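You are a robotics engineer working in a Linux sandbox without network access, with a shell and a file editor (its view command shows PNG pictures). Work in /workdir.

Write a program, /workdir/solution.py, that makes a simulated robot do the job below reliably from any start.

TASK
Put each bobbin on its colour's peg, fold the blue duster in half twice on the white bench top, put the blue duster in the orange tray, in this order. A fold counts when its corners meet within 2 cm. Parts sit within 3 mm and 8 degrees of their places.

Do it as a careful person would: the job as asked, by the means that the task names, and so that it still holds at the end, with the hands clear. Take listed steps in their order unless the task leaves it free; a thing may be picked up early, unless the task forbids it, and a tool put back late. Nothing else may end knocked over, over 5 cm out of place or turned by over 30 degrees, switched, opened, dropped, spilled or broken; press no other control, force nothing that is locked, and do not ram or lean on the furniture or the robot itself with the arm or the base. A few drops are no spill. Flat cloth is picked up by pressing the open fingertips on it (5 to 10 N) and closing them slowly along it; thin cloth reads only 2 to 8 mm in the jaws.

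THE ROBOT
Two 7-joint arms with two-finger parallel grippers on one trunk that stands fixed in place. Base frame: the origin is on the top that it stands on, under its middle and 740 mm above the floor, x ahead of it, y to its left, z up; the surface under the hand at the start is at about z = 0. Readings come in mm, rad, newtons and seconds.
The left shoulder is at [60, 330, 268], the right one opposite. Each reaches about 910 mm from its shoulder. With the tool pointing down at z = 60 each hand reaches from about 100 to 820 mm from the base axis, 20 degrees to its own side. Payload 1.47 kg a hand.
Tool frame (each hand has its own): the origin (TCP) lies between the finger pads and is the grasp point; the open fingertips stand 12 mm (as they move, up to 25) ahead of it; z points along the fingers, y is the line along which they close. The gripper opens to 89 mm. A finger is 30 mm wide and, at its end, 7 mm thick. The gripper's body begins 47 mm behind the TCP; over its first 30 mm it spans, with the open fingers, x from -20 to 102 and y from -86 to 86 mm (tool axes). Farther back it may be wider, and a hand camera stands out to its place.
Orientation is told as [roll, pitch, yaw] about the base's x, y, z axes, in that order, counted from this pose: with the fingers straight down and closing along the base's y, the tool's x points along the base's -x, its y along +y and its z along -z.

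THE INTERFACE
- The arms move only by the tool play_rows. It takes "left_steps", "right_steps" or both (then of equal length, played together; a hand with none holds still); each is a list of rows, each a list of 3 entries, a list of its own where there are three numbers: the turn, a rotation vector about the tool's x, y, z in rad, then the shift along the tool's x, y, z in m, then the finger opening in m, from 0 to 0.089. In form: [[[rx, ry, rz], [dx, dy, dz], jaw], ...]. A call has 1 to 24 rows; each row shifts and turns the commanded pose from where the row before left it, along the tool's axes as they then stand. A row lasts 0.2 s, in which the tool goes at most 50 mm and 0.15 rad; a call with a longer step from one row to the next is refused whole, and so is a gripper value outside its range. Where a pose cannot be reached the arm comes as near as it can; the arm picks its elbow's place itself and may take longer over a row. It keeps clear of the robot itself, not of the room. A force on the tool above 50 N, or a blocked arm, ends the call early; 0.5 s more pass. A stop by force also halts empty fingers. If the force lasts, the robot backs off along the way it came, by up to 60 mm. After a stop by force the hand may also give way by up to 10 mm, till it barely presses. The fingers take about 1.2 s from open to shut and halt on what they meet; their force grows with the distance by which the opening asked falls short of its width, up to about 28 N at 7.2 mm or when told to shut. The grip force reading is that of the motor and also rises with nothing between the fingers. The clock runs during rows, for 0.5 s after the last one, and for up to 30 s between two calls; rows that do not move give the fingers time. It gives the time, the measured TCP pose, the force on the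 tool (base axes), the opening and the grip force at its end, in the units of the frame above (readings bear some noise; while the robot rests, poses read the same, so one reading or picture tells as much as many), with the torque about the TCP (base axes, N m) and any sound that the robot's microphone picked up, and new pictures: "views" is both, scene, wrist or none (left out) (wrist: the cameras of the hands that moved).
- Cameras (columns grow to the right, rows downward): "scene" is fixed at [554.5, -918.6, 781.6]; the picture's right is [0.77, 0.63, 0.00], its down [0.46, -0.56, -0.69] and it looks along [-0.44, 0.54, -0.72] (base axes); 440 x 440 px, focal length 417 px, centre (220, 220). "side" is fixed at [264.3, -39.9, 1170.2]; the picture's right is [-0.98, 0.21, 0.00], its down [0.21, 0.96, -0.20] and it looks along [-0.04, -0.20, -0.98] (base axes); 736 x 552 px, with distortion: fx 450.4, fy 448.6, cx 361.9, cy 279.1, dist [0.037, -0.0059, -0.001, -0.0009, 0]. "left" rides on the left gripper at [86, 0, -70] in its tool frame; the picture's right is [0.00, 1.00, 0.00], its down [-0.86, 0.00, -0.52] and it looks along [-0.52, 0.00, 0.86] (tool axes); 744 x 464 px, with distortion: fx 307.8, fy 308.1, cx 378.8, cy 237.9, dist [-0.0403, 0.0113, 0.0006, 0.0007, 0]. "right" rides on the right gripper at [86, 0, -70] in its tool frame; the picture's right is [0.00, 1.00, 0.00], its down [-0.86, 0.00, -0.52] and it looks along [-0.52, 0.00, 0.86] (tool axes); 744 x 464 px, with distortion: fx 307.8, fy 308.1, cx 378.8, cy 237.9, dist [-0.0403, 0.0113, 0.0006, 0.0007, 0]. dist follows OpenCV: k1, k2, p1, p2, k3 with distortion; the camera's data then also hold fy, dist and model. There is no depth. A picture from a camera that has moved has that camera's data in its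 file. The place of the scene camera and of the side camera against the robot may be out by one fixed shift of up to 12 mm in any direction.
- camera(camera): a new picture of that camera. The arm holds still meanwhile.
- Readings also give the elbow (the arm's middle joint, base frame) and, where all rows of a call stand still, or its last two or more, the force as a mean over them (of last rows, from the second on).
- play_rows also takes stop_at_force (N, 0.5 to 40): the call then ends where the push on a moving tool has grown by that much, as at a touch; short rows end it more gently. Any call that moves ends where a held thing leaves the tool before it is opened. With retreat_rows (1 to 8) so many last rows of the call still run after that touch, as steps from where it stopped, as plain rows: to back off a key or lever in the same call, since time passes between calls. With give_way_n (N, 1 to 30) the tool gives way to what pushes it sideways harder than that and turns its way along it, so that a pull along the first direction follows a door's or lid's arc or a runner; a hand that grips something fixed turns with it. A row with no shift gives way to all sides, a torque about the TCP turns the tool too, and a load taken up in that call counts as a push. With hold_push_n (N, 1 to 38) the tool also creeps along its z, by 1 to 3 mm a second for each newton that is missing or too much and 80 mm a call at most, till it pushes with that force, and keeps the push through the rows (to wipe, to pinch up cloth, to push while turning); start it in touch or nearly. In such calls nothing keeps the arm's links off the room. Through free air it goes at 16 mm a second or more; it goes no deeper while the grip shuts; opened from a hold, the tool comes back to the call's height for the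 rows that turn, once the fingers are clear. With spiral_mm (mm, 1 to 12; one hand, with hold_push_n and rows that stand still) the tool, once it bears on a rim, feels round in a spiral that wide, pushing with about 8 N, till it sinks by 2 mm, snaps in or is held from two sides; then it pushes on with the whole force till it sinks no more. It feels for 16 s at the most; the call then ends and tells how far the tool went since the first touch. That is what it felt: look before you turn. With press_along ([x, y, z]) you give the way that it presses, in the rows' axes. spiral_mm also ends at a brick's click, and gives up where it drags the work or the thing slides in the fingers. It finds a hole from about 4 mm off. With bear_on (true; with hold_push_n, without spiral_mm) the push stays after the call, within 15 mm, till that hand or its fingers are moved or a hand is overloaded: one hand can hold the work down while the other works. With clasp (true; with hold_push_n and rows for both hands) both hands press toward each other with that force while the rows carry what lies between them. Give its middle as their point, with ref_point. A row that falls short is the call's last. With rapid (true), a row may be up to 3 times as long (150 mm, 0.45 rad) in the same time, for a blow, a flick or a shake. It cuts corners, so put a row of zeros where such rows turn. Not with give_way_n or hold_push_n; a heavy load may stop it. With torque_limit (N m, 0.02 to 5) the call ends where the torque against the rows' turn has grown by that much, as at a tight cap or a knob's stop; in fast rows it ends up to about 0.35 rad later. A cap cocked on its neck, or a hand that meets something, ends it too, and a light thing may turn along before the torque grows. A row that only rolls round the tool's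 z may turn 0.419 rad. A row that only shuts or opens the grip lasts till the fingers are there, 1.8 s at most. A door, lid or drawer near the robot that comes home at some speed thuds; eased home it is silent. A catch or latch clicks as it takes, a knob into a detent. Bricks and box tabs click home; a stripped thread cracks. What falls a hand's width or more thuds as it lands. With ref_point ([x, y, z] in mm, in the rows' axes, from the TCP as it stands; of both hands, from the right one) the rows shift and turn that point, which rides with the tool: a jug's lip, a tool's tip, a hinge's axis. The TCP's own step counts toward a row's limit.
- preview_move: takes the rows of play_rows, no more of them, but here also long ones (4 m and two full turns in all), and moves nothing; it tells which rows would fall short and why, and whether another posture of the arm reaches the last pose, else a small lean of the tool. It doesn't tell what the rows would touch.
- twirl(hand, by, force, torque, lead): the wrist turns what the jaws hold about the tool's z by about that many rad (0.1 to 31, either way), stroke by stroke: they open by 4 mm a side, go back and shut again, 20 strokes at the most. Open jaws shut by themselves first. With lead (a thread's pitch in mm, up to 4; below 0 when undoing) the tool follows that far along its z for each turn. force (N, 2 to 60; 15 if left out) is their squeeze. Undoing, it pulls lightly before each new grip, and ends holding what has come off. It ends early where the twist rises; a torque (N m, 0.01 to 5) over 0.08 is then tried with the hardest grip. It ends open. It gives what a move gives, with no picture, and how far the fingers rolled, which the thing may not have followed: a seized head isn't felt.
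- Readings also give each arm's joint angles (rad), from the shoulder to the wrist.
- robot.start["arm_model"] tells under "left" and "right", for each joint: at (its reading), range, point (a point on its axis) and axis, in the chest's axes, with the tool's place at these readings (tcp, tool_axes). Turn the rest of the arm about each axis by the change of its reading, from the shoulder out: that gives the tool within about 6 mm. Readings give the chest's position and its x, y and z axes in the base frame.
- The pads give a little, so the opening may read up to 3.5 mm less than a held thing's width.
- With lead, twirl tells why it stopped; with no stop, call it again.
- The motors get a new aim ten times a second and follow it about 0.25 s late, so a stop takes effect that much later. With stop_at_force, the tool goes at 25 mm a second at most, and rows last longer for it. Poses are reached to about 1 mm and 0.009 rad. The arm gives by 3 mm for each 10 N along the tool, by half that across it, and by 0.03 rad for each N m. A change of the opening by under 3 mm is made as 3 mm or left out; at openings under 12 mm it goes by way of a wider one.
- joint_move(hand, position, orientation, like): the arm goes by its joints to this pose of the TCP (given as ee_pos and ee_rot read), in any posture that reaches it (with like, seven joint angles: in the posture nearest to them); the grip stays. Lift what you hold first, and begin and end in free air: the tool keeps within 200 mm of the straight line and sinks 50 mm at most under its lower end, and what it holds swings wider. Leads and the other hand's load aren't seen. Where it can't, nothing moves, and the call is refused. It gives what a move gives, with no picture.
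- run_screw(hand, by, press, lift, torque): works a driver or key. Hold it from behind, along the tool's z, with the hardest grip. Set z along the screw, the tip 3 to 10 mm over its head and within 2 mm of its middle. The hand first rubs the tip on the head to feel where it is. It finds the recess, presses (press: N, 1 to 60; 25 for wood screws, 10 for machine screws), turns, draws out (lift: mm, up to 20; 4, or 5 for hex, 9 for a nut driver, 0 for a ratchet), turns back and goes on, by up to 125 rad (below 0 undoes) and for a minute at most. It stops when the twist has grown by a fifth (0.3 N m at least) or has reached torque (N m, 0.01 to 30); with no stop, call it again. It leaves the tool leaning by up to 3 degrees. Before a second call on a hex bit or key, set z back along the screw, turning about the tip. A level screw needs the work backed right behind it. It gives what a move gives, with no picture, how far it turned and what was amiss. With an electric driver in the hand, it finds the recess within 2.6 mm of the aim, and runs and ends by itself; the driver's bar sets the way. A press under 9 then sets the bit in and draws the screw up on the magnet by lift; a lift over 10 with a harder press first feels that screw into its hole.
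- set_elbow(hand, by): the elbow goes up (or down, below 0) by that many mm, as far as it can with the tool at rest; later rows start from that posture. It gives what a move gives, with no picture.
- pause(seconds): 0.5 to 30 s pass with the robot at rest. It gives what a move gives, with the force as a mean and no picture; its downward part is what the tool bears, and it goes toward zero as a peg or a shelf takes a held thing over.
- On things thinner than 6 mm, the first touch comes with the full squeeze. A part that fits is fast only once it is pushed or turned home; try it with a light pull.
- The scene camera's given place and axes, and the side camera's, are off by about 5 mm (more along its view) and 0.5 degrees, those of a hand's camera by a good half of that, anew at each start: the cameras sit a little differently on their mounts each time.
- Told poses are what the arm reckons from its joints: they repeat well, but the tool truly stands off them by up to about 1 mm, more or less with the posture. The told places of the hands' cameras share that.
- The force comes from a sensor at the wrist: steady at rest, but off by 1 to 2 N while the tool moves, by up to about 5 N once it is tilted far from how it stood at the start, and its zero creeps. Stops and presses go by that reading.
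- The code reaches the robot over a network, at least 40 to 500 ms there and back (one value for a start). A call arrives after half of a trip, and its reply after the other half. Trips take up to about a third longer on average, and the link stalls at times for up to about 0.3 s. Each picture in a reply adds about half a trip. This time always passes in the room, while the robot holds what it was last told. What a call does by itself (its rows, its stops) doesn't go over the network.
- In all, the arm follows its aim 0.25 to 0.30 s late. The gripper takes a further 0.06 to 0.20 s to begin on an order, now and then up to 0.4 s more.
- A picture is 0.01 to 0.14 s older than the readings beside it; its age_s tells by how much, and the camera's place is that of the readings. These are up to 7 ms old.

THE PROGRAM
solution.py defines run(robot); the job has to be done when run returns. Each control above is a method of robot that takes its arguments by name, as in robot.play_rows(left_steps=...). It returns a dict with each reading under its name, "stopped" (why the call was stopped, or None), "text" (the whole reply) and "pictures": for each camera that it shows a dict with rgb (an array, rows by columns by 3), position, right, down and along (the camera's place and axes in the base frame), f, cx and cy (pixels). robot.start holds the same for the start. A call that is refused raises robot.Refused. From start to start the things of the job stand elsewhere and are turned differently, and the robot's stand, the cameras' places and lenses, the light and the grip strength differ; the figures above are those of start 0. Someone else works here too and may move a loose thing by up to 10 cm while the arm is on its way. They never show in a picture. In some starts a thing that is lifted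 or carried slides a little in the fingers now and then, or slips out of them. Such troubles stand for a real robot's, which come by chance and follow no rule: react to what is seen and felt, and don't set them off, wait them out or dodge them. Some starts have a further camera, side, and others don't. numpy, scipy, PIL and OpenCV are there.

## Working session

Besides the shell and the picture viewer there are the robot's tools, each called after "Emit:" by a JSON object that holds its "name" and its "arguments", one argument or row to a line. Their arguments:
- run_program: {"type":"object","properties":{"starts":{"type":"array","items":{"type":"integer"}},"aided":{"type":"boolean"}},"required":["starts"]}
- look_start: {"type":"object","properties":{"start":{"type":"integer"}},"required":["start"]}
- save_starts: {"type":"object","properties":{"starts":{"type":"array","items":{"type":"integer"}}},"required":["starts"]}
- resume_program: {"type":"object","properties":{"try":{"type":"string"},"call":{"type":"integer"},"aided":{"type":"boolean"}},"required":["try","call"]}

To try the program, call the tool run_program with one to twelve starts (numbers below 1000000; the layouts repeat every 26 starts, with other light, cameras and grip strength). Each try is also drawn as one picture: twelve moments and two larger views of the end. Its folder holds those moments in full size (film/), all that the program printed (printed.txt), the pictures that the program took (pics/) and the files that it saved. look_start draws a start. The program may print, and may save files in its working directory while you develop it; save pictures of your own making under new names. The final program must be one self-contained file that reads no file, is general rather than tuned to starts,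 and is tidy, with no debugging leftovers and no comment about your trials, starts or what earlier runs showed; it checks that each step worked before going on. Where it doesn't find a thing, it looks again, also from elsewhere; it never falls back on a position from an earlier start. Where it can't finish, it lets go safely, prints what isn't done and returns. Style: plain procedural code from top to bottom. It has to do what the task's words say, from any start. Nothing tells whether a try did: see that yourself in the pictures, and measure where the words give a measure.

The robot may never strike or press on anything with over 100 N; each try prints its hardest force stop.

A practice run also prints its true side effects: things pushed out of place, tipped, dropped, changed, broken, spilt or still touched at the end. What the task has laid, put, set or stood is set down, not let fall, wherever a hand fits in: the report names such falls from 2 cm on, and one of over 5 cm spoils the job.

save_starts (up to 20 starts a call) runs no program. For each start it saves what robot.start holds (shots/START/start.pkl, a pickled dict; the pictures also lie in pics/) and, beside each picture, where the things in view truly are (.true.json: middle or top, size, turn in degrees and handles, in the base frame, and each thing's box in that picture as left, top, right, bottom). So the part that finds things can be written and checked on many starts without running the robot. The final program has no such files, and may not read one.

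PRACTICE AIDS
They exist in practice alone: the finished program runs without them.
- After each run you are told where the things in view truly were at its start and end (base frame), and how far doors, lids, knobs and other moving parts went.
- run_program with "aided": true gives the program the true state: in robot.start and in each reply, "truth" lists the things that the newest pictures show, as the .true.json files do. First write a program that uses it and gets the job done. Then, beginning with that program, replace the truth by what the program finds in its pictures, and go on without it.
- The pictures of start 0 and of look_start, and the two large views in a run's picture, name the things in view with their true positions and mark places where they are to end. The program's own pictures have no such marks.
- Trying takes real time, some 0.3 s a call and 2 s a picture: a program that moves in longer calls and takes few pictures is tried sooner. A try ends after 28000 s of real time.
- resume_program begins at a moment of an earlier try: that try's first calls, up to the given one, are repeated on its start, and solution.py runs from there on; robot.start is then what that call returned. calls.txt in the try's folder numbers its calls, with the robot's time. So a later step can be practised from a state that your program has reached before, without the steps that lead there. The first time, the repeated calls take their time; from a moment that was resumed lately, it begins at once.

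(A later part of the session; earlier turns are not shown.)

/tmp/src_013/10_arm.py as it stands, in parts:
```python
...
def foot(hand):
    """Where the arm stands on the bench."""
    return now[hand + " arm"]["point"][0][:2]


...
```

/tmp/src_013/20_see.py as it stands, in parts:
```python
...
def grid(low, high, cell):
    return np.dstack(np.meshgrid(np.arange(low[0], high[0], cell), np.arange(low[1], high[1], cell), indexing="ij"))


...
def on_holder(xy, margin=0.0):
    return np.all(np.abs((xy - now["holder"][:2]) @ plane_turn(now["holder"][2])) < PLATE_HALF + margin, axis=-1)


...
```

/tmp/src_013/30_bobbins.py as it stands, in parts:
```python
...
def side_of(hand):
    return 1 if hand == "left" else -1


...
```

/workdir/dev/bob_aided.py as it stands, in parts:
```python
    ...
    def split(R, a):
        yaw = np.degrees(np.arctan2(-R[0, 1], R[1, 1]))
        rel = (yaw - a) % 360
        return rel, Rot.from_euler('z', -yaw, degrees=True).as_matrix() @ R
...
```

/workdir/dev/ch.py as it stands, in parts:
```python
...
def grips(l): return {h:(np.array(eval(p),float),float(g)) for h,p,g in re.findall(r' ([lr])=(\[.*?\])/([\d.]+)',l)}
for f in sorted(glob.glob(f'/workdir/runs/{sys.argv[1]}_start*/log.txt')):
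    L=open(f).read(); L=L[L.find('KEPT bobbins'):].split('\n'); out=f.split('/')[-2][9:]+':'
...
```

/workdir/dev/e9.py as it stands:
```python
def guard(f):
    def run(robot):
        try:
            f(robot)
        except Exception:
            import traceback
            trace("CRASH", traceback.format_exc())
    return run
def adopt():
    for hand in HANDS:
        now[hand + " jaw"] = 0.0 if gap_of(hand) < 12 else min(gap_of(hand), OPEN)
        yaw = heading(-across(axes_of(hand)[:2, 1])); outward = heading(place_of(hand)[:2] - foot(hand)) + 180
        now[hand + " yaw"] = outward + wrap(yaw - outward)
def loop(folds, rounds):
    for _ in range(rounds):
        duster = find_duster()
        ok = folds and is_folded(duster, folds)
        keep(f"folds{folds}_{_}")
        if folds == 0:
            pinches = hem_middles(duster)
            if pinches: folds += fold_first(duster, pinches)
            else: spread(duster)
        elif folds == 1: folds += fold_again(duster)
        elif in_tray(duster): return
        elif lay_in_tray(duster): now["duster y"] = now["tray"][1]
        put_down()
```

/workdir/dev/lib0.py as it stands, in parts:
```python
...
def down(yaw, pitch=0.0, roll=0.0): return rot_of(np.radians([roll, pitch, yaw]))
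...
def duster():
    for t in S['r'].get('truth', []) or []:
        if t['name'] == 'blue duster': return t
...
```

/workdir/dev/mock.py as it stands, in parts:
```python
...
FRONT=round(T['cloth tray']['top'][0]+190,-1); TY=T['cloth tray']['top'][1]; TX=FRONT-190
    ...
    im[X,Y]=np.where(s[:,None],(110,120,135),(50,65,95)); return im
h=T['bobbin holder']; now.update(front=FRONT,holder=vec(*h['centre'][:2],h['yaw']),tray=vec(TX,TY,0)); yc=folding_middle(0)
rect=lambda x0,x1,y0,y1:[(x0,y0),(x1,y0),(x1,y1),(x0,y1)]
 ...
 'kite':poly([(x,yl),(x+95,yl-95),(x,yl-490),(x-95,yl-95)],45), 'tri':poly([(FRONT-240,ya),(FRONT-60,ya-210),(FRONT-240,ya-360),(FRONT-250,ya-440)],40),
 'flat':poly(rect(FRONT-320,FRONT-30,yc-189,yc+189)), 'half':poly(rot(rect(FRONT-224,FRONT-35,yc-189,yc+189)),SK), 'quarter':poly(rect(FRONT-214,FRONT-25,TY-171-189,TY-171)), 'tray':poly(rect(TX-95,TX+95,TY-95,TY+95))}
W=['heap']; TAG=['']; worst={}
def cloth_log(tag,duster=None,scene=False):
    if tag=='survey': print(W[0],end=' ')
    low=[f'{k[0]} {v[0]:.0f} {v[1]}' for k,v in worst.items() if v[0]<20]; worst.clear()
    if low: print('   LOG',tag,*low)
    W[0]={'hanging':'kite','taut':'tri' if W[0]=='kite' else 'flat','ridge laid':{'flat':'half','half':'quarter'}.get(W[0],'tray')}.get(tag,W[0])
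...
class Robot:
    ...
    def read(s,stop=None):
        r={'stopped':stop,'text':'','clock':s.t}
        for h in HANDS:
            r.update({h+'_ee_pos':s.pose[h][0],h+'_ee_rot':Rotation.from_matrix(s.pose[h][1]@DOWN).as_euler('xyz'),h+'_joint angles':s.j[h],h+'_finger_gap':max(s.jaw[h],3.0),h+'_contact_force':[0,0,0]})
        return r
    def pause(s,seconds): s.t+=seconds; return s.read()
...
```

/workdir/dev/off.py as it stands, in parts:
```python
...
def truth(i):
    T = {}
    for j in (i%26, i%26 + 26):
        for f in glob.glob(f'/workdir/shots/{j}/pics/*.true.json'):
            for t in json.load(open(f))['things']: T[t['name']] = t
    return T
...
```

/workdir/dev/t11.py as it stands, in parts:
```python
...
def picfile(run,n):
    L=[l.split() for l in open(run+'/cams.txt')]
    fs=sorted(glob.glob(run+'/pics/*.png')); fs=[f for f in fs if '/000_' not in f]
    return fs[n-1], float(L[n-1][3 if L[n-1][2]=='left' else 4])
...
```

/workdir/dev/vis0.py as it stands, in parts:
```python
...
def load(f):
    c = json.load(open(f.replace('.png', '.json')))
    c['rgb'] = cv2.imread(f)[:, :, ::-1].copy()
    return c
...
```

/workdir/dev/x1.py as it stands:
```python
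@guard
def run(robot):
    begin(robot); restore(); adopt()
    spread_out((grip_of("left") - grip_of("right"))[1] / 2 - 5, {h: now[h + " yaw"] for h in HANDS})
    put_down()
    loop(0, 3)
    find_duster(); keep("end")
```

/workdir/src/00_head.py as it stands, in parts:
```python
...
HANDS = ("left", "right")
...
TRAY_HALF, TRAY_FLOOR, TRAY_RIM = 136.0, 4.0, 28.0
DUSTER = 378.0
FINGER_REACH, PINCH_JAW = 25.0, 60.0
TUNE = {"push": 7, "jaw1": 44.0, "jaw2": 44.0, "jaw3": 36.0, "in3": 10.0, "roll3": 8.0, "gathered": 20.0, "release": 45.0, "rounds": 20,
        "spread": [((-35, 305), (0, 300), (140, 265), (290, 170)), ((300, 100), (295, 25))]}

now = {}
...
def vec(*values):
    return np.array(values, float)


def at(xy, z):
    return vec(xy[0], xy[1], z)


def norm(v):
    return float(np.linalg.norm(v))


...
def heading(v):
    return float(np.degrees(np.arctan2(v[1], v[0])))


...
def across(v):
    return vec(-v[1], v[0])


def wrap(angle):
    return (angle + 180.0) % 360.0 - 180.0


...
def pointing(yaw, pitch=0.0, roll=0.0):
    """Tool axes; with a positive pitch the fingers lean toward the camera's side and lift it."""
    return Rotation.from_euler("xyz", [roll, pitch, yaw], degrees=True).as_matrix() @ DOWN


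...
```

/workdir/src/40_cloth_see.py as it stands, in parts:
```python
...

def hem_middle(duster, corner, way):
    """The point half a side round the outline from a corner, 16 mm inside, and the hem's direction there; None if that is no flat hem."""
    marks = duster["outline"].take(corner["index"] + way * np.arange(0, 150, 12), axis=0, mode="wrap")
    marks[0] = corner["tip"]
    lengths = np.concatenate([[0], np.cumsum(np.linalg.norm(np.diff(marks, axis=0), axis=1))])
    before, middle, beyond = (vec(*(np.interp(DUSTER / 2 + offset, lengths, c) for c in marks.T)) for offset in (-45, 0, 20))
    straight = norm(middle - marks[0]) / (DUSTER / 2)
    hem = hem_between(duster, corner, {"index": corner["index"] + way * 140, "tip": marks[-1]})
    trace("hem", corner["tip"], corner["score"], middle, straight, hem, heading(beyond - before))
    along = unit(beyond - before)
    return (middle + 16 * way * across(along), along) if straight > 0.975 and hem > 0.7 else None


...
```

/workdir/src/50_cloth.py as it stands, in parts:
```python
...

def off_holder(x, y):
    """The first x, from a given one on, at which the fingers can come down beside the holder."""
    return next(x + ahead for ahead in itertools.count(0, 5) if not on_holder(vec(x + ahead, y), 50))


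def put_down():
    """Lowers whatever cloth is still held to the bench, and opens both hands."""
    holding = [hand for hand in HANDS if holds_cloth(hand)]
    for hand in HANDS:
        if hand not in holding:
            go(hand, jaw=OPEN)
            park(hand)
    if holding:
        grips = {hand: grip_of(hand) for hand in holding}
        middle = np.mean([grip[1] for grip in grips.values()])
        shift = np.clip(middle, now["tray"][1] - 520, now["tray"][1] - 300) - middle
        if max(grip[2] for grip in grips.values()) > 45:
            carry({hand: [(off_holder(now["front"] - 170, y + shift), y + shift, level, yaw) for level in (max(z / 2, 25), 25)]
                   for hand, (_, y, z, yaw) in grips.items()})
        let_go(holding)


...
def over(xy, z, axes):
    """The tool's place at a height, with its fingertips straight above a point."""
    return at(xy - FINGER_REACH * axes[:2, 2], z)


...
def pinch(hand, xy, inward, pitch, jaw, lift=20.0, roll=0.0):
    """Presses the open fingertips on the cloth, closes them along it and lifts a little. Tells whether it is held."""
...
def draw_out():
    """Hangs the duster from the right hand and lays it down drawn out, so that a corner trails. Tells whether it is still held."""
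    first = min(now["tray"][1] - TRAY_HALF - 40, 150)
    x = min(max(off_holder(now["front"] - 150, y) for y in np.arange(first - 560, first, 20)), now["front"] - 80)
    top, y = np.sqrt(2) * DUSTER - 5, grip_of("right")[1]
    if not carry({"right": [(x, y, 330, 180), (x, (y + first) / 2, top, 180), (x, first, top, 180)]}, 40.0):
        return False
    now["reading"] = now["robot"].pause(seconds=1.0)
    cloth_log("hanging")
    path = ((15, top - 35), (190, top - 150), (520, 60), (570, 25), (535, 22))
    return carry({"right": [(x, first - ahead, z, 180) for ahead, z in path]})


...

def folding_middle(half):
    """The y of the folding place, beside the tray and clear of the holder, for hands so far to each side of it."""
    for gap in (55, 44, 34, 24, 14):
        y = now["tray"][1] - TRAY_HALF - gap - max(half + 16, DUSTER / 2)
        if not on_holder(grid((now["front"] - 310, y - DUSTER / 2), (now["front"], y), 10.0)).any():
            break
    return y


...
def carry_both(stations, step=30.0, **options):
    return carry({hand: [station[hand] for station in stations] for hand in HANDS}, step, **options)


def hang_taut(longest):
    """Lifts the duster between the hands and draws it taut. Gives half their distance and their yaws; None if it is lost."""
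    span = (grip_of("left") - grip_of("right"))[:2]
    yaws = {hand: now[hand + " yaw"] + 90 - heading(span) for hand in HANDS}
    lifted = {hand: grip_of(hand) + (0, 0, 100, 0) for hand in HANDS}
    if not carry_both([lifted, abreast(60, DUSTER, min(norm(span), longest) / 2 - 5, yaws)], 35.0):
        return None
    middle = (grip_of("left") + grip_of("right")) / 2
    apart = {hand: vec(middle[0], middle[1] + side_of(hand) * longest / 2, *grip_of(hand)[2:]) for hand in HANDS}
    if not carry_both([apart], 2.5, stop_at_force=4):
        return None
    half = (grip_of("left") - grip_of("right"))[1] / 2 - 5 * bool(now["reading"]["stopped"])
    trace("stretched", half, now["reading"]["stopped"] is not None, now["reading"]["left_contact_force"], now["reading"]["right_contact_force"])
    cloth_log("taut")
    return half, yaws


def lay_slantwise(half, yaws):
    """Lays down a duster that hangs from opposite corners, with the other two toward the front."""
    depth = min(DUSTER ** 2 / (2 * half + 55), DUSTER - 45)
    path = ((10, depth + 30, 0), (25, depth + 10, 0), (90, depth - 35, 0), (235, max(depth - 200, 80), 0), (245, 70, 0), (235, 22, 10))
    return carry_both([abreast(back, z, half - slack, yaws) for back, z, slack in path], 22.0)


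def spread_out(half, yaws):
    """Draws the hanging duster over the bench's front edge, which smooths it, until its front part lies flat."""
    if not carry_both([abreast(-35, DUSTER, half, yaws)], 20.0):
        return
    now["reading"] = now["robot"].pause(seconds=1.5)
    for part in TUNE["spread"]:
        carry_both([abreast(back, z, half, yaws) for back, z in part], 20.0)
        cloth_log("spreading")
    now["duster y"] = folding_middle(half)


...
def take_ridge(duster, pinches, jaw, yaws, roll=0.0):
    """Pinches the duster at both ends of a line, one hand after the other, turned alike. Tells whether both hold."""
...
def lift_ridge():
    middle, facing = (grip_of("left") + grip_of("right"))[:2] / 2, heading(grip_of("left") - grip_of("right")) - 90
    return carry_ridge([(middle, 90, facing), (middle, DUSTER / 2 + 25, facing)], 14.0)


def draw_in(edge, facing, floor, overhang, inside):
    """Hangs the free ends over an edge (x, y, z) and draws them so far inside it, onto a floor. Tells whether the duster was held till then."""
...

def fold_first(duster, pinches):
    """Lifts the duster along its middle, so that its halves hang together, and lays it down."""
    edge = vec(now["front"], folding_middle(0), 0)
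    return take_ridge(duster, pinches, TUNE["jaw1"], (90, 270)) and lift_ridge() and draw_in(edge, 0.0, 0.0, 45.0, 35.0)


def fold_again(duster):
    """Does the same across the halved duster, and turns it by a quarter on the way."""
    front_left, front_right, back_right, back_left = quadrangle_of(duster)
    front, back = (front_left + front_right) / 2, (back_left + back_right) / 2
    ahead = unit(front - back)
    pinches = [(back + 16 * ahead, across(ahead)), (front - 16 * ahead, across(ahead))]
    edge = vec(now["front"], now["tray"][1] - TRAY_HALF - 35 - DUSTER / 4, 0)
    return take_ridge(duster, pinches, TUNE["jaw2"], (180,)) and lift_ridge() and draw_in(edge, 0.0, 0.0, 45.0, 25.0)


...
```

View /workdir/v/a.png

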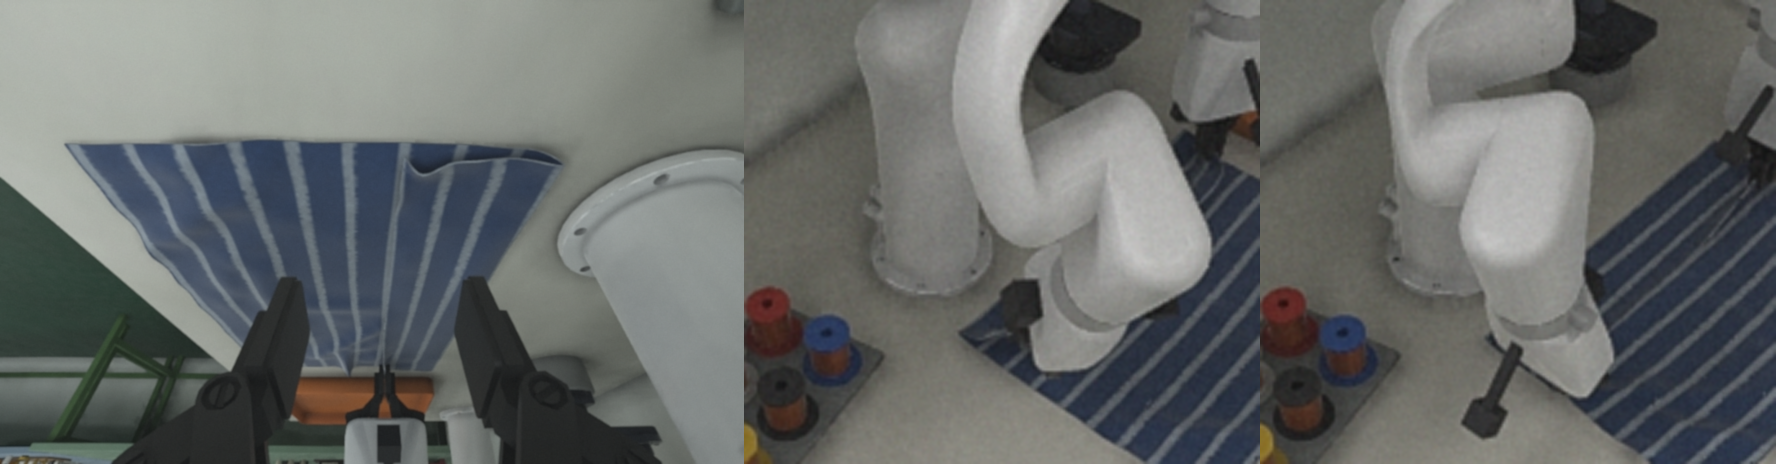

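```bash
cd /workdir && grep -h "survey" runs/013_start*/log.txt | grep -v cloth | awk '{print $4}' | sort -n | uniq -c | tr '\n' ' '; python3 - <<'E'
import re,pickle,glob
print([round(pickle.load(open(f,'rb'))['front']) for f in glob.glob('runs/01[23]_*/state_bobbins.pkl')])
s=open('src/50_cloth.py').read()
s=s.replace('''    """The tool's place at a height, with its fingertips straight above a point."""
    return at(xy - FINGER_REACH * axes[:2, 2], z)''','''    """The tool's place at a height, with the lowest part of its fingertips above a point."""
    return at(xy - FINGER_REACH * axes[:2, 2] + 11 * np.clip(axes[2, 0] / 0.15, -1, 1) * axes[:2, 0], z)''')
open('src/50_cloth.py','w').write(s)
s=open('src/40_cloth_see.py').read()
s=s.replace('''    before, middle, beyond = (vec(*(np.interp(DUSTER / 2 + offset, lengths, c) for c in marks.T)) for offset in (-45, 0, 20))
    straight = norm(middle - marks[0]) / (DUSTER / 2)
''','''    half = side_along(duster, marks[8] - marks[0]) / 2
    before, middle, beyond = (vec(*(np.interp(half + offset, lengths, c) for c in marks.T)) for offset in (-45, 0, 20))
    straight = norm(middle - marks[0]) / half
''').replace('''def hem_middle(''','''def side_along(duster, direction):
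    """The length of the duster's side that runs in a direction, told by the stripes."""
    crosses = abs(wrap(2 * heading(direction) - np.degrees(np.angle(duster["slopes"].sum())))) < 90
    return ACROSS_STRIPES if crosses else ALONG_STRIPES


def hem_middle(''').replace('middle, straight, hem,','middle, half, straight, hem,')
open('src/40_cloth_see.py','w').write(s)
s=open('src/00_head.py').read()
s=s.replace('DUSTER = 378.0','ALONG_STRIPES, ACROSS_STRIPES, DUSTER = 391.0, 377.0, 384.0')
s=s.replace('(290, 170)), ((300, 100), (295, 25))','(270, 170)), ((305, 100), (312, 25))').replace('"jaw1": 44.0','"jaw1": 40.0')
open('src/00_head.py','w').write(s)
E
python3 -W ignore -c "
exec(open('dev/off.py').read())
print(over(vec(0,0),20,pointing(90,-18)), pointing(90,-18)[:,2], over(vec(0,0),20,pointing(90,9)),pointing(90,9)[:,2])"
sed -i 's/loop(0, 3)/loop(0, 2)/' dev/x1.py; python3 build.py dev/e9.py dev/x1.py runs/013_start6/state_folds0_0.pkl; grep -n "def bench_edge" -A28 src/20_see.py
```

```text
      3 457.50       9 460.50       3 463.50       3 502.50       3 505.50       3 508.50      12 511.50 [452, 504, 504, 456, 504, 452, 456, 456, 504, 498, 456, 452, 504, 504, 504, 498, 452, 452, 500, 494, 450, 504]
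[ 0.    2.74 20.  ] [ 0.    0.31 -0.95] [-0.   -6.95 20.  ] [-0.   -0.16 -0.99]
runs/013_start6/state_folds0_0.pkl call [('164', '241.7', 'joint_move'), ('165', '241.9', 'camera')]
1756 lines
280:def bench_edge(view, axis, sign, low, high):
281-    """Where the bench ends along x (axis 0) or y (axis 1) within a box, and how much of that edge is seen."""
282-    xy = grid(low, high, 3.0)
283-    colours, seen = sample(view, xy, 0)
284-    shades, seen, xy = (np.moveaxis(a, axis, 0)[::sign] for a in (balanced(view, colours), seen, xy))
285-    white = seen & is_bare(shades)
286-    change = np.abs(shades[3:-3] - shades[4:-2]).max(axis=2) * (white[:-6] & seen[6:])
287-    best = ndimage.gaussian_filter1d(change.sum(axis=1), 1.0).argmax()
288-    return float(xy[best + 3, 0, axis] + sign * 1.5), 3.0 * np.sum(change[max(best - 1, 0):best + 2].sum(axis=0) > 0.15)
289-
290-
291-def map_room(views):
292-    """Notes for each place on the bench how far it is from the nearest edge or thing, the loose bobbins aside."""
293-    xy = grid(MAP_CORNER, (now["front"] + 20, -MAP_CORNER[1]), MAP_CELL)
294-    bare = np.zeros(xy.shape[:2], bool)
295-    for view in views:
296-        colours, seen = sample(view, xy, 0)
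297-        bare |= seen & is_bare(balanced(view, colours))
298-    for spot in now["spots"].values():
299-        bare |= spot is not None and np.linalg.norm(xy - spot[:2], axis=2) < 2 * BOBBIN_RADIUS
300-    bare &= (xy[..., 0] > now["front"] - BENCH_DEPTH + 20) & (xy[..., 0] < now["front"] - 10)
301-    for centre in (foot("left"), foot("right"), vec(0, 0)):
302-        bare &= np.linalg.norm(xy - centre, axis=2) > 65
303-    now["room"] = ndimage.distance_transform_edt(bare) * MAP_CELL
304-
305-
306-def room_at(xy):
307-    return ndimage.map_coordinates(now["room"], np.reshape((xy - MAP_CORNER) / MAP_CELL, (-1, 2)).T, order=1).reshape(np.shape(xy)[:-1])
```

Emit:
{"name": "resume_program", "arguments": {
  "try": "013_start6",
  "call": 217,
  "aided": true
}}

```text
start 6: the program ran to its end; ended at 565 s after 106 calls; force stops 0; side effects: none; picture: runs/015_start6/film.png
truly, at the start (base frame, mm): bobbin holder middle [65.0, -575.0, 24.0], turned -81.0 degrees; red wire bobbin middle [318.0, -352.0, 23.0], turned 164.0 degrees; white wire bobbin middle [199.0, -453.0, 23.0], turned 115.0 degrees; green wire bobbin middle [412.0, -632.0, 23.0], turned 101.0 degrees; blue wire bobbin middle [197.0, -535.0, 23.0], turned -91.0 degrees; black wire bobbin middle [240.0, -322.0, 23.0], turned -150.0 degrees; yellow wire bobbin middle [413.0, -450.0, 23.0], turned 79.0 degrees; blue duster middle [370.0, -168.0, 22.0], its own corners [[358.0, -209.0, 1.0], [272.0, -123.0, 1.0], [432.0, -167.0, 1.0], [373.0, -247.0, 14.0]], 21% lying open; white bench top top [160.0, -210.0, 0.0], turned 90.0 degrees; cloth tray top [310.0, 175.0, 4.0], turned 90.0 degrees; orange tray middle [310.0, 175.0, 14.0], turned 90.0 degrees
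truly, at the end (base frame, mm): bobbin holder middle [65.0, -575.0, 24.0], turned -80.0 degrees; red wire bobbin middle [20.0, -514.0, 33.0], turned 66.0 degrees; white wire bobbin middle [32.0, -581.0, 33.0], turned 56.0 degrees; green wire bobbin middle [43.0, -647.0, 33.0], turned 54.0 degrees; blue wire bobbin middle [87.0, -502.0, 33.0], turned -115.0 degrees; black wire bobbin middle [99.0, -570.0, 33.0], turned 113.0 degrees; yellow wire bobbin middle [110.0, -637.0, 33.0], turned 20.0 degrees; blue duster middle [396.0, -65.0, 9.0], its own corners [[472.0, -196.0, 1.0], [443.0, -160.0, 1.0], [544.0, -58.0, -14.0], [543.0, -55.0, -2.0]], 31% lying open; white bench top top [160.0, -210.0, 0.0], turned 90.0 degrees; cloth tray top [310.0, 175.0, 4.0], turned 90.0 degrees
```

```bash
cd /workdir; cat runs/015_start6/log.txt | cut -c1-200 | head -50
```

```text
[355|1|c0] RESTORED folds0_0 241.70 354.70
[365|37|c4]    cloth spreading ((459, -13, 1), (456, -403, 1), (232, -375, 170), (232, -37, 172)) 0.61 top 184 l=[232, -37, 171]/2.9 r=[234, -373, 170]/2.0
[368|53|c6]    cloth spreading ((458, -13, 1), (455, -403, 1), (190, -375, 24), (192, -36, 25)) 0.78 top 37 l=[192, -36, 25]/2.9 r=[192, -372, 25]/2.0
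[394|117|c24]    seen pic 8 area 0.80 (((456, -402), 0.97), ((454, -16), 0.93))
[394|117|c24]    cloth survey ((458, -13, 1), (455, -403, 1), (221, -394, 3), (214, -15, 3)) 0.78 top 17 l=[379, 446, 375]/59.6
[394|117|c24] KEPT folds0_0 394.20
[394|117|c24] hem [454.1 -15.5] 0.93 [266.1 -14.8] 188.50 1.00 1.00 -179.61
[394|117|c24] hem [ 456.5 -402.5] 0.97 [ 268.3 -403.7] 188.50 1.00 1.00 179.86
[401|128|c29] edge left [266.3 -30.8] (90.39, 0) True
[401|128|c29] drift [ 3.   4.4  6.3 30.7]
[408|138|c32] touched left [266.4 -31.2  26. ] [-1. -0.] 0
[420|207|c36]    cloth pinched left ((445, -2, 1), (455, -398, 1), (221, -391, 3), (238, -16, 3)) 0.76 top 17 l=[267, -31, 6]/2.4
[424|228|c39] edge right [ 268.3 -387.7] (89.86, -18) True
[430|255|c42] touched right [ 269.1 -384.7   29.1] [-1.  0.] -18
[442|322|c46]    cloth pinched right ((446, -14, 1), (429, -408, 1), (232, -396, 3), (239, -18, 3)) 0.72 top 22 l=[267, -31, 6]/2.4 r=[269, -377, 12]/2.9
[450|389|c50]    cloth ridge hangs ((527, -18, 32), (542, -410, 54), (521, -402, 26), (515, -21, 42)) 0.08 top 231 l=[534, -31, 216]/2.4 r=[535, -378, 217]/2.9
[460|451|c53]    cloth ridge laid ((474, -18, 13), (452, -412, 3), (480, -403, 1), (470, -14, 1)) 0.50 top 26 l=[296, -31, 13]/2.4 r=[294, -377, 13]/2.9
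[479|500|c65]    seen pic 15 area 0.53 (((278, -16), 0.98), ((482, -404), 0.73), ((274, -410), 0.50), ((470, -15), 0.39))
[479|500|c65]    cloth survey ((474, -18, 13), (452, -412, 3), (480, -403, 1), (470, -14, 1)) 0.51 top 16
[479|500|c65] outline 1 ((469.00, -15.00), (480.00, -402.00), (275.00, -408.00), (279.00, -18.00)) [387.1 204.5 390.8 189.5] 1.02
[479|500|c65] KEPT folds1_1 479.00
[487|515|c70] edge left [ 293.3 -212.7] (181.42, 0) True
[487|515|c70] drift [0.1 0.1 1.6 8.3]
[493|529|c73] touched left [ 293.7 -213.    26.2] [-0.  1.] 0
[505|601|c77]    cloth pinched left ((456, -22, 13), (436, -409, 3), (465, -402, 1), (452, -18, 1)) 0.48 top 26 l=[293, -212, 6]/2.9
[511|637|c81] edge right [ 458.3 -208.6] (181.42, 0) True
[517|665|c84] touched right [ 458.9 -208.1   26.6] [-0.  1.] 0
[523|705|c88]    cloth pinched right ((472, -39, 12), (453, -394, 5), (480, -387, 1), (466, -33, 1)) 0.46 top 29 l=[294, -213, 9]/2.9 r=[459, -208, 8]/12.1
[531|774|c92]    cloth ridge hangs ((531, -184, 49), (524, -158, 34), (481, -59, 1), (519, -70, -14)) 0.10 top 237 l=[533, -7, 217]/2.9 r=[534, -169, 217]/11.7
[540|833|c95]    cloth ridge laid ((472, -196, 1), (443, -159, 1), (543, -56, -9), (541, -53, 1)) 0.29 top 36 l=[307, -9, 13]/2.9 r=[306, -170, 12]/11.7
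[565|910|c106]    seen pic 22 area 0.33 (((470, -195), 0.97), ((280, -185), 0.39), ((541, -65), 0.39), ((462, 61), 0.10))
[565|910|c106]    cloth survey ((472, -196, 1), (443, -160, 1), (544, -58, -14), (543, -55, -2)) 0.31 top 34
[565|910|c106] KEPT end 564.60
```

```bash
cd /workdir && cat > dev/pv.py <<'E'
"""pv.py RUN call[:zoomx,zoomy,size] ... raw picture taken at or before that call of the try"""
import sys,glob,cv2,numpy as np
run='/workdir/runs/'+sys.argv[1]
L=[l.split() for l in open(run+'/cams.txt')]
fs=sorted(glob.glob(run+'/pics/*.png'),key=lambda f:int(f.split('/')[-1].split('_')[0]))[-len(L):]
ims=[]
for a in sys.argv[2:]:
    c,*z=a.split(':'); k=max(i for i,l in enumerate(L) if int(l[1])<=int(c)); im=cv2.imread(fs[k])
    if z:
        x,y,w=map(int,z[0].split(',')); h=int(w*0.625); im=cv2.getRectSubPix(im,(w,h),(x,y))
    im=cv2.resize(im,(int(im.shape[1]*400/im.shape[0]),400),interpolation=cv2.INTER_CUBIC)
    im=np.clip(255*(im/255.)**0.8*1.1,0,255).astype(np.uint8); cv2.putText(im,c,(4,16),0,0.6,(0,0,255),1); ims.append(im)
W=max(i.shape[1] for i in ims); ims=[np.pad(i,((0,0),(0,W-i.shape[1]),(0,0))) for i in ims]
n=3 if len(ims) in (3,5,6) or len(ims)>6 else min(2,len(ims)); ims+=[ims[0]*0]*(-len(ims)%n)
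cv2.imwrite('/workdir/v/a.png',np.vstack([np.hstack(ims[i:i+n]) for i in range(0,len(ims),n)]))
E
python3 dev/pv.py 015_start6 39 65:372,170,400 70 81
```

```text
(no output)
```

View /workdir/v/a.png

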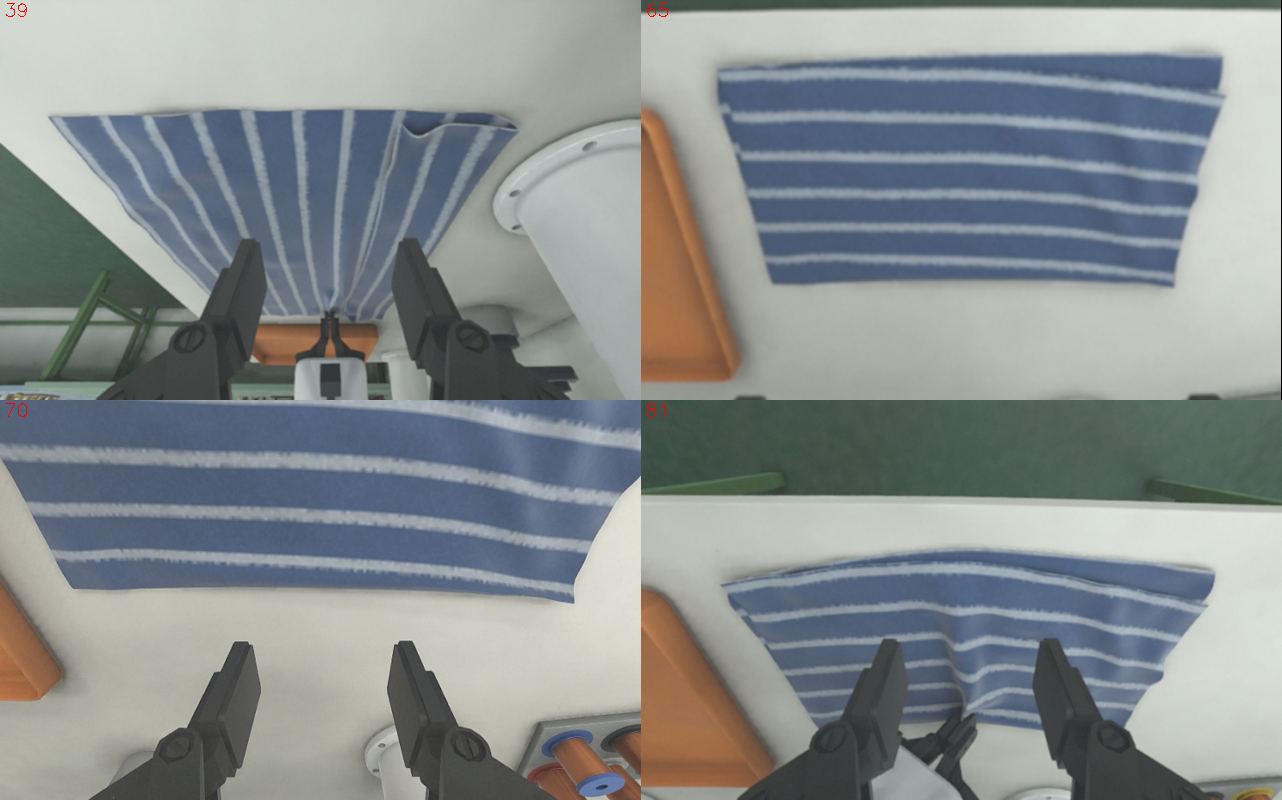

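```bash
cd /workdir && python3 dev/pv.py 015_start6 39:530,150,170 29:530,150,260 81:590,260,170 106:372,130,300
```

```text
(no output)
```

View /workdir/v/a.png

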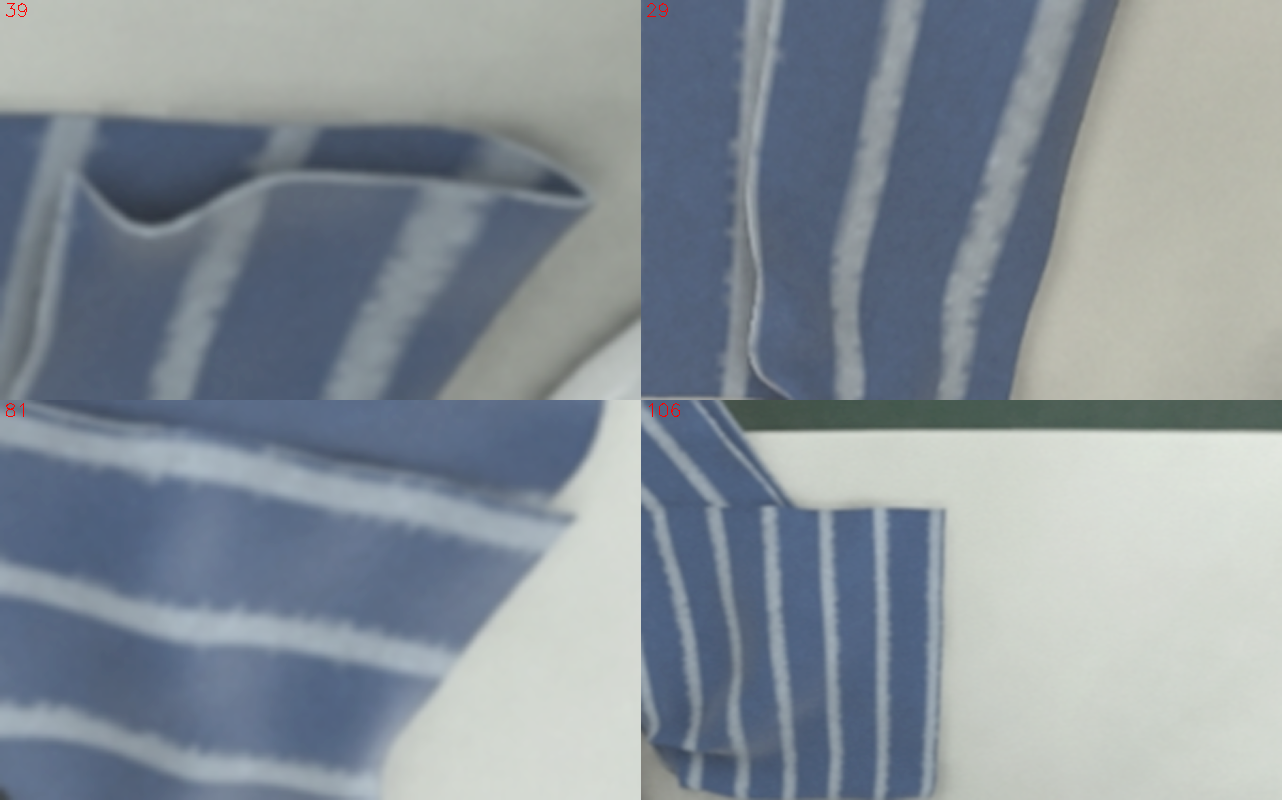

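```bash
cd /workdir && python3 - <<'E'
import re
s=open('src/50_cloth.py').read()
def put(name,text):
    global s
    m=re.search(r'^def %s\(.*?(?=^def |^# ----|\Z)'%name,s,flags=re.S|re.M); s=s[:m.start()]+(text.strip('\n')+'\n\n\n' if text else '')+s[m.end():]
put('off_holder','''
def off_holder(x, y):
    """The nearest place, to the left or ahead, at which the fingers can come down beside the holder."""
    places = (vec(x, y) + distance * way for distance in itertools.count(0, 5) for way in (vec(0, 1), vec(0.5, 0.5), vec(0.4, 0)))
    return next(xy for xy in places if not on_holder(xy, 48) and norm(xy - foot("right")) > 125)
''')
s=s.replace('[(off_holder(now["front"] - 170, y + shift), y + shift, level, yaw) for','[(*off_holder(now["front"] - 170, y + shift), level, yaw) for')
s=s.replace('''    x = min(max(off_holder(now["front"] - 150, y) for y in np.arange(first - 560, first, 20)), now["front"] - 80)
''','''    lanes = (now["front"] - back for back in range(150, 80, -5))
    x = next((x for x in lanes if not on_holder(grid((x, first - 560), (x + 1, first), 20.0), 50).any()), now["front"] - 80)
''')
put('folding_middle','''
def beside_tray(half):
    """The y of the middle of a place beside the tray and clear of the holder, for hands so far to each side of it."""
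    for gap in (55, 44, 34, 24, 14):
        y = now["tray"][1] - TRAY_HALF - gap - max(half + 16, ALONG_STRIPES / 2)
        if not on_holder(grid((now["front"] - 250, y - ALONG_STRIPES / 2), (now["front"], y), 10.0)).any():
            break
    return y


def spreading_place():
    """The y at which to spread the duster, so that its right hem is not too near the right arm's foot for a pinch."""
    for y in beside_tray(0) - np.arange(0, 170, 8):
        if on_holder(grid((now["front"] - 250, y - ALONG_STRIPES / 2 - 20), (now["front"], y), 10.0)).any():
            break
        if norm(vec(now["front"] - 222, y - 176) - foot("right")) > 243:
            return y
    return beside_tray(0)
''')
put('abreast','''
def abreast(y, back, z, half, yaws):
    """Grips for both hands, to each side of a y, so far back from the bench's front edge."""
    places = {hand: (now["front"] - back, y + side_of(hand) * half) for hand in HANDS}
    return {hand: vec(*(off_holder(*xy) if z < 105 else xy), z, yaws[hand]) for hand, xy in places.items()}
''')
s=s.replace('''    if not carry_both([lifted, abreast(60, DUSTER, min(norm(span), longest) / 2 - 5, yaws)], 35.0):''','''    half = min(norm(span), longest) / 2 - 5
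    if not carry_both([lifted, abreast(beside_tray(half), 60, DUSTER, half, yaws)], 35.0):''')
s=s.replace('abreast(back, z, half - slack, yaws)','abreast(beside_tray(half), back, z, half - slack, yaws)')
put('spread_out','''
def spread_out(half, yaws):
    """Draws the hanging duster over the bench's front edge, which smooths it, until its front part lies flat."""
    y = now["duster y"] = spreading_place()
    if carry_both([abreast(y, -35, DUSTER, half, yaws)], 20.0):
        now["reading"] = now["robot"].pause(seconds=1.5)
        carry_both([abreast(y, back, z, half, yaws) for back, z in TUNE["spread"]], 20.0)
        cloth_log("spread")
''')
put('fold_first','''
def fold_first(duster, hems):
    """Lifts the duster along its middle, so that its halves hang together, and lays it down."""
    jaw = TUNE["jaw1"]
    if TUNE["mode1"] == "P":
        pinches, yaws = [(middle + 16 * inward, across(inward)) for middle, inward in hems], (90, 270)
    else:
        pinches = [(middle + (jaw / 2 - 8) * inward + bias * side_of(hand) * across(inward), inward)
                   for hand, bias, (middle, inward) in zip(HANDS, TUNE["bias1"], hems)]
        yaws = (180,)
    if not take_ridge(duster, pinches, jaw, yaws) or not lift_ridge():
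        return False
    now["duster y"] = beside_tray(0)
    return draw_in(vec(now["front"], now["duster y"], 0), 0.0, 0.0, 45.0, 35.0)
''')
open('src/50_cloth.py','w').write(s)
s=open('src/40_cloth_see.py').read()
s=s.replace('(middle + 16 * way * across(along), along) if','(middle, way * across(along)) if').replace("16 mm inside, and the hem's direction there","and the way inward from there")
open('src/40_cloth_see.py','w').write(s)
s=open('src/00_head.py').read()
s=re.sub(r'"spread": .*\n','"mode1": "X", "bias1": (0, 15), "spread": ((-35, 305), (0, 300), (140, 265), (262, 170), (295, 100), (300, 25))}\n',s).replace('"jaw1": 40.0','"jaw1": 50.0')
open('src/00_head.py','w').write(s)
m=open('dev/mock.py').read()
m=m.replace("yc=folding_middle(0)","yc=beside_tray(0); ys=spreading_place()").replace("FRONT-320,FRONT-30,yc-189,yc+189","FRONT-320,FRONT-30,ys-195,ys+195")
open('dev/mock.py','w').write(m)
E
cat > dev/t21.py <<'E'
exec(open('/workdir/dev/off.py').read())
for i in range(26):
    T=truth(i); F=round(T['cloth tray']['top'][0]+190,-1); TY=T['cloth tray']['top'][1]
    h=T['bobbin holder']; now.update(holder=vec(*h['centre'][:2],h['yaw']),front=F+3,tray=vec(F-190,TY,0))
    y=spreading_place(); e=abreast(y,300,25,170,dict(left=0,right=0))['right']
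    print(i,int(F),int(TY),'gap',int(TY-136-195-y),'r',int(norm(vec(F-219,y-176)-foot('right'))),'end',(e[:2]-(F-297,y-170)).round().astype(int),end=' | ')
E
python3 -W ignore dev/t21.py; for l in 6 8; do timeout 250 python3 -W ignore dev/mock.py $l 2>&1 | uniq | tail -8 | cut -c1-320; done
```

```text
0 450 125 gap 127 r 247 end [25 25] | 1 450 125 gap 127 r 247 end [0 5] | 2 450 125 gap 127 r 247 end [0 0] | 3 450 125 gap 127 r 247 end [ 0 80] | 4 500 275 gap 55 r 225 end [0 0] | 5 500 175 gap 103 r 244 end [28 28] | 6 500 175 gap 103 r 244 end [0 0] | 7 450 125 gap 127 r 247 end [20 20] | 8 450 125 gap 127 r 247 end [62 62] | 9 450 125 gap 127 r 247 end [0 5] | 10 500 275 gap 199 r 243 end [0 0] | 11 500 275 gap 55 r 225 end [0 0] | 12 450 125 gap 127 r 247 end [0 0] | 13 500 175 gap 103 r 244 end [0 0] | 14 500 175 gap 55 r 228 end [0 0] | 15 500 375 gap 55 r 262 end [0 0] | 16 450 125 gap 127 r 247 end [32  0] | 17 500 175 gap 55 r 228 end [0 0] | 18 500 175 gap 103 r 244 end [ 0 15] | 19 450 125 gap 127 r 247 end [0 0] | 20 450 125 gap 127 r 247 end [38 38] | 21 450 125 gap 127 r 247 end [15 15] | 22 500 175 gap 103 r 244 end [0 0] | 23 500 175 gap 103 r 244 end [0 0] | 24 500 475 gap 14 r 359 end [ 0 45] | 25 500 175 gap 103 r 244 end [0 0] | heap flat l [283. -88.] (179, 0) True; r [ 298. -445.] (181, 0) True; half l [ 294. -211.] (180, 0) True; r [ 449. -211.] (180, 0) True;    LOG pinched right r 15 [449, -211, 24]
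   LOG ridge hangs l 15 [294, -197, 40] r 17 [449, -213, 44]
quarter l [297. -15.] (90, 0) True; r [ 297. -167.] (90, 0) True; tray time 323.7999999999953
   UNREACH right [ 244. -218.   29.] [0.54, -0.82, 0.0, 3.03, -0.0, 0.94, 2.11]
   UNREACH right [ 244. -218.   24.] [0.54, -0.82, 0.0, 3.03, -0.0, 0.94, 2.11]
   UNREACH right [ 244. -218.   32.] [0.54, -0.82, 0.0, 3.03, -0.0, 0.94, 2.11]
   UNREACH right [ 245. -218.   44.] [0.54, -0.82, 0.0, 3.03, -0.0, 0.94, 2.11]
   UNREACH right [ 247. -218.   56.] [0.54, -0.82, 0.0, 3.03, -0.0, 0.94, 2.11]
   LOG ridge laid l 20 [206, 196, 37]
tray    LOG survey l 19 [206, 196, 67]
time 322.5999999999953
```

```bash
cd /workdir && sed -i 's/loop(0, 2)/loop(0, 1)/' dev/x1.py; python3 build.py dev/e9.py dev/x1.py runs/013_start6/state_folds0_0.pkl; cat > dev/l2.py <<'E'
import sys,re,numpy as np
for s in sys.argv[1:]:
    for l in open(f'/workdir/runs/{s}/log.txt'):
        if re.search('touched|refused|tray \\(|KEPT|RESTORED|drift| seen ',l): continue
        l=re.sub(r'^\[(\d+)\|\d+\|c(\d+)\]\s+',r'c\2 ',l.rstrip()).replace(', ',',').replace('cloth ','').replace('.00','')
        print(re.sub(r'\s+',' ',l)[:165])
E
```

```text
runs/013_start6/state_folds0_0.pkl call [('164', '241.7', 'joint_move'), ('165', '241.9', 'camera')]
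1776 lines
```

Emit:
{"name": "resume_program", "arguments": {
  "try": "013_start6",
  "call": 217,
  "aided": true
}}

```text
start 6: the program ran to its end; ended at 478 s after 70 calls; force stops 0; side effects: none; picture: runs/016_start6/film.png
truly, at the start (base frame, mm): bobbin holder middle [65.0, -575.0, 24.0], turned -81.0 degrees; red wire bobbin middle [318.0, -352.0, 23.0], turned 164.0 degrees; white wire bobbin middle [199.0, -453.0, 23.0], turned 115.0 degrees; green wire bobbin middle [412.0, -632.0, 23.0], turned 101.0 degrees; blue wire bobbin middle [197.0, -535.0, 23.0], turned -91.0 degrees; black wire bobbin middle [240.0, -322.0, 23.0], turned -150.0 degrees; yellow wire bobbin middle [413.0, -450.0, 23.0], turned 79.0 degrees; blue duster middle [370.0, -168.0, 22.0], its own corners [[358.0, -209.0, 1.0], [272.0, -123.0, 1.0], [432.0, -167.0, 1.0], [373.0, -247.0, 14.0]], 21% lying open; white bench top top [160.0, -210.0, 0.0], turned 90.0 degrees; cloth tray top [310.0, 175.0, 4.0], turned 90.0 degrees; orange tray middle [310.0, 175.0, 14.0], turned 90.0 degrees
truly, at the end (base frame, mm): bobbin holder middle [65.0, -575.0, 24.0], turned -80.0 degrees; red wire bobbin middle [20.0, -514.0, 33.0], turned 66.0 degrees; white wire bobbin middle [32.0, -581.0, 33.0], turned 56.0 degrees; green wire bobbin middle [43.0, -647.0, 33.0], turned 54.0 degrees; blue wire bobbin middle [87.0, -502.0, 33.0], turned -115.0 degrees; black wire bobbin middle [99.0, -570.0, 33.0], turned 113.0 degrees; yellow wire bobbin middle [110.0, -637.0, 33.0], turned 20.0 degrees; blue duster middle [287.0, -250.0, 2.0], its own corners [[463.0, -57.0, 1.0], [452.0, -451.0, 1.0], [228.0, -439.0, 3.0], [228.0, -59.0, 3.0]], 77% lying open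; white bench top top [160.0, -210.0, 0.0], turned 90.0 degrees; cloth tray top [310.0, 175.0, 4.0], turned 90.0 degrees
```

```bash
cd /workdir; python3 dev/l2.py 016_start6
```

```text
c5 spread ((468,-65,1),(461,-456,1),(202,-428,24),(204,-87,24)) 0.77 top 38 l=[204,-87,23]/2.9 r=[204,-426,25]/2.0
c24 survey ((468,-65,1),(461,-456,1),(226,-446,3),(224,-66,3)) 0.78 top 19 l=[380,445,375]/59.6
c24 hem [465.5 -68. ] 1 [277.4 -65. ] 188.50 1 1 179.91
c24 hem [ 461.6 -455.2] 0.95 [ 273.6 -455. ] 188.50 1 1 -180
c29 edge left [277.4 -82. ] (179.91,0) True
c36 pinched left ((463,-51,1),(458,-446,1),(226,-436,3),(230,-60,13)) 0.76 top 27 l=[277,-82,6]/2.4
c39 edge right [ 288.6 -438. ] (180,0) True
c45 STOPPED play_rows stopped in row 1 (right hand): the held thing left the tool; the commanded pose is now the measured one (277.40,-82.10,30.50) (0.10,0.10,0.70) 
c46 pinched right ((463,-57,1),(452,-451,1),(228,-439,3),(229,-63,13)) 0.75 top 27 l=[277,-82,6]/2.4 r=[288,-438,6]/0.0
c70 survey ((463,-57,1),(452,-451,1),(228,-439,3),(228,-59,3)) 0.77 top 19 l=[379,445,374]/59.6
```

```bash
cd /workdir && python3 - <<'E'
s=open('src/50_cloth.py').read()
s=s.replace('(middle + 16 * inward, across(inward))','(middle + 14 * inward, across(inward))').replace('back + 16 * ahead','back + 14 * ahead').replace('front - 16 * ahead','front - 16 * ahead')
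open('src/50_cloth.py','w').write(s)
s=open('src/00_head.py').read()
s=s.replace('"mode1": "X"','"mode1": "P"').replace('"jaw1": 50.0','"jaw1": 44.0').replace('"jaw2": 44.0','"jaw2": 56.0')
open('src/00_head.py','w').write(s)
E
sed -i 's/loop(0, 1)/loop(0, 2)/' dev/x1.py; python3 build.py dev/e9.py dev/x1.py runs/013_start6/state_folds0_0.pkl
```

```text
runs/013_start6/state_folds0_0.pkl call [('164', '241.7', 'joint_move'), ('165', '241.9', 'camera')]
1776 lines
```

Emit:
{"name": "resume_program", "arguments": {
  "try": "013_start6",
  "call": 217,
  "aided": true
}}

```text
start 6: the program ran to its end; ended at 553 s after 106 calls; force stops 0; side effects: none; picture: runs/017_start6/film.png
truly, at the start (base frame, mm): bobbin holder middle [65.0, -575.0, 24.0], turned -81.0 degrees; red wire bobbin middle [318.0, -352.0, 23.0], turned 164.0 degrees; white wire bobbin middle [199.0, -453.0, 23.0], turned 115.0 degrees; green wire bobbin middle [412.0, -632.0, 23.0], turned 101.0 degrees; blue wire bobbin middle [197.0, -535.0, 23.0], turned -91.0 degrees; black wire bobbin middle [240.0, -322.0, 23.0], turned -150.0 degrees; yellow wire bobbin middle [413.0, -450.0, 23.0], turned 79.0 degrees; blue duster middle [370.0, -168.0, 22.0], its own corners [[358.0, -209.0, 1.0], [272.0, -123.0, 1.0], [432.0, -167.0, 1.0], [373.0, -247.0, 14.0]], 21% lying open; white bench top top [160.0, -210.0, 0.0], turned 90.0 degrees; cloth tray top [310.0, 175.0, 4.0], turned 90.0 degrees; orange tray middle [310.0, 175.0, 14.0], turned 90.0 degrees
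truly, at the end (base frame, mm): bobbin holder middle [65.0, -575.0, 24.0], turned -80.0 degrees; red wire bobbin middle [20.0, -514.0, 33.0], turned 66.0 degrees; white wire bobbin middle [32.0, -581.0, 33.0], turned 56.0 degrees; green wire bobbin middle [43.0, -647.0, 33.0], turned 54.0 degrees; blue wire bobbin middle [87.0, -502.0, 33.0], turned -115.0 degrees; black wire bobbin middle [99.0, -570.0, 33.0], turned 113.0 degrees; yellow wire bobbin middle [110.0, -637.0, 33.0], turned 20.0 degrees; blue duster middle [396.0, -73.0, 13.0], its own corners [[454.0, -213.0, 1.0], [390.0, -164.0, 1.0], [543.0, -69.0, -10.0], [540.0, -43.0, -1.0]], 29% lying open; white bench top top [160.0, -210.0, 0.0], turned 90.0 degrees; cloth tray top [310.0, 175.0, 4.0], turned 90.0 degrees
```

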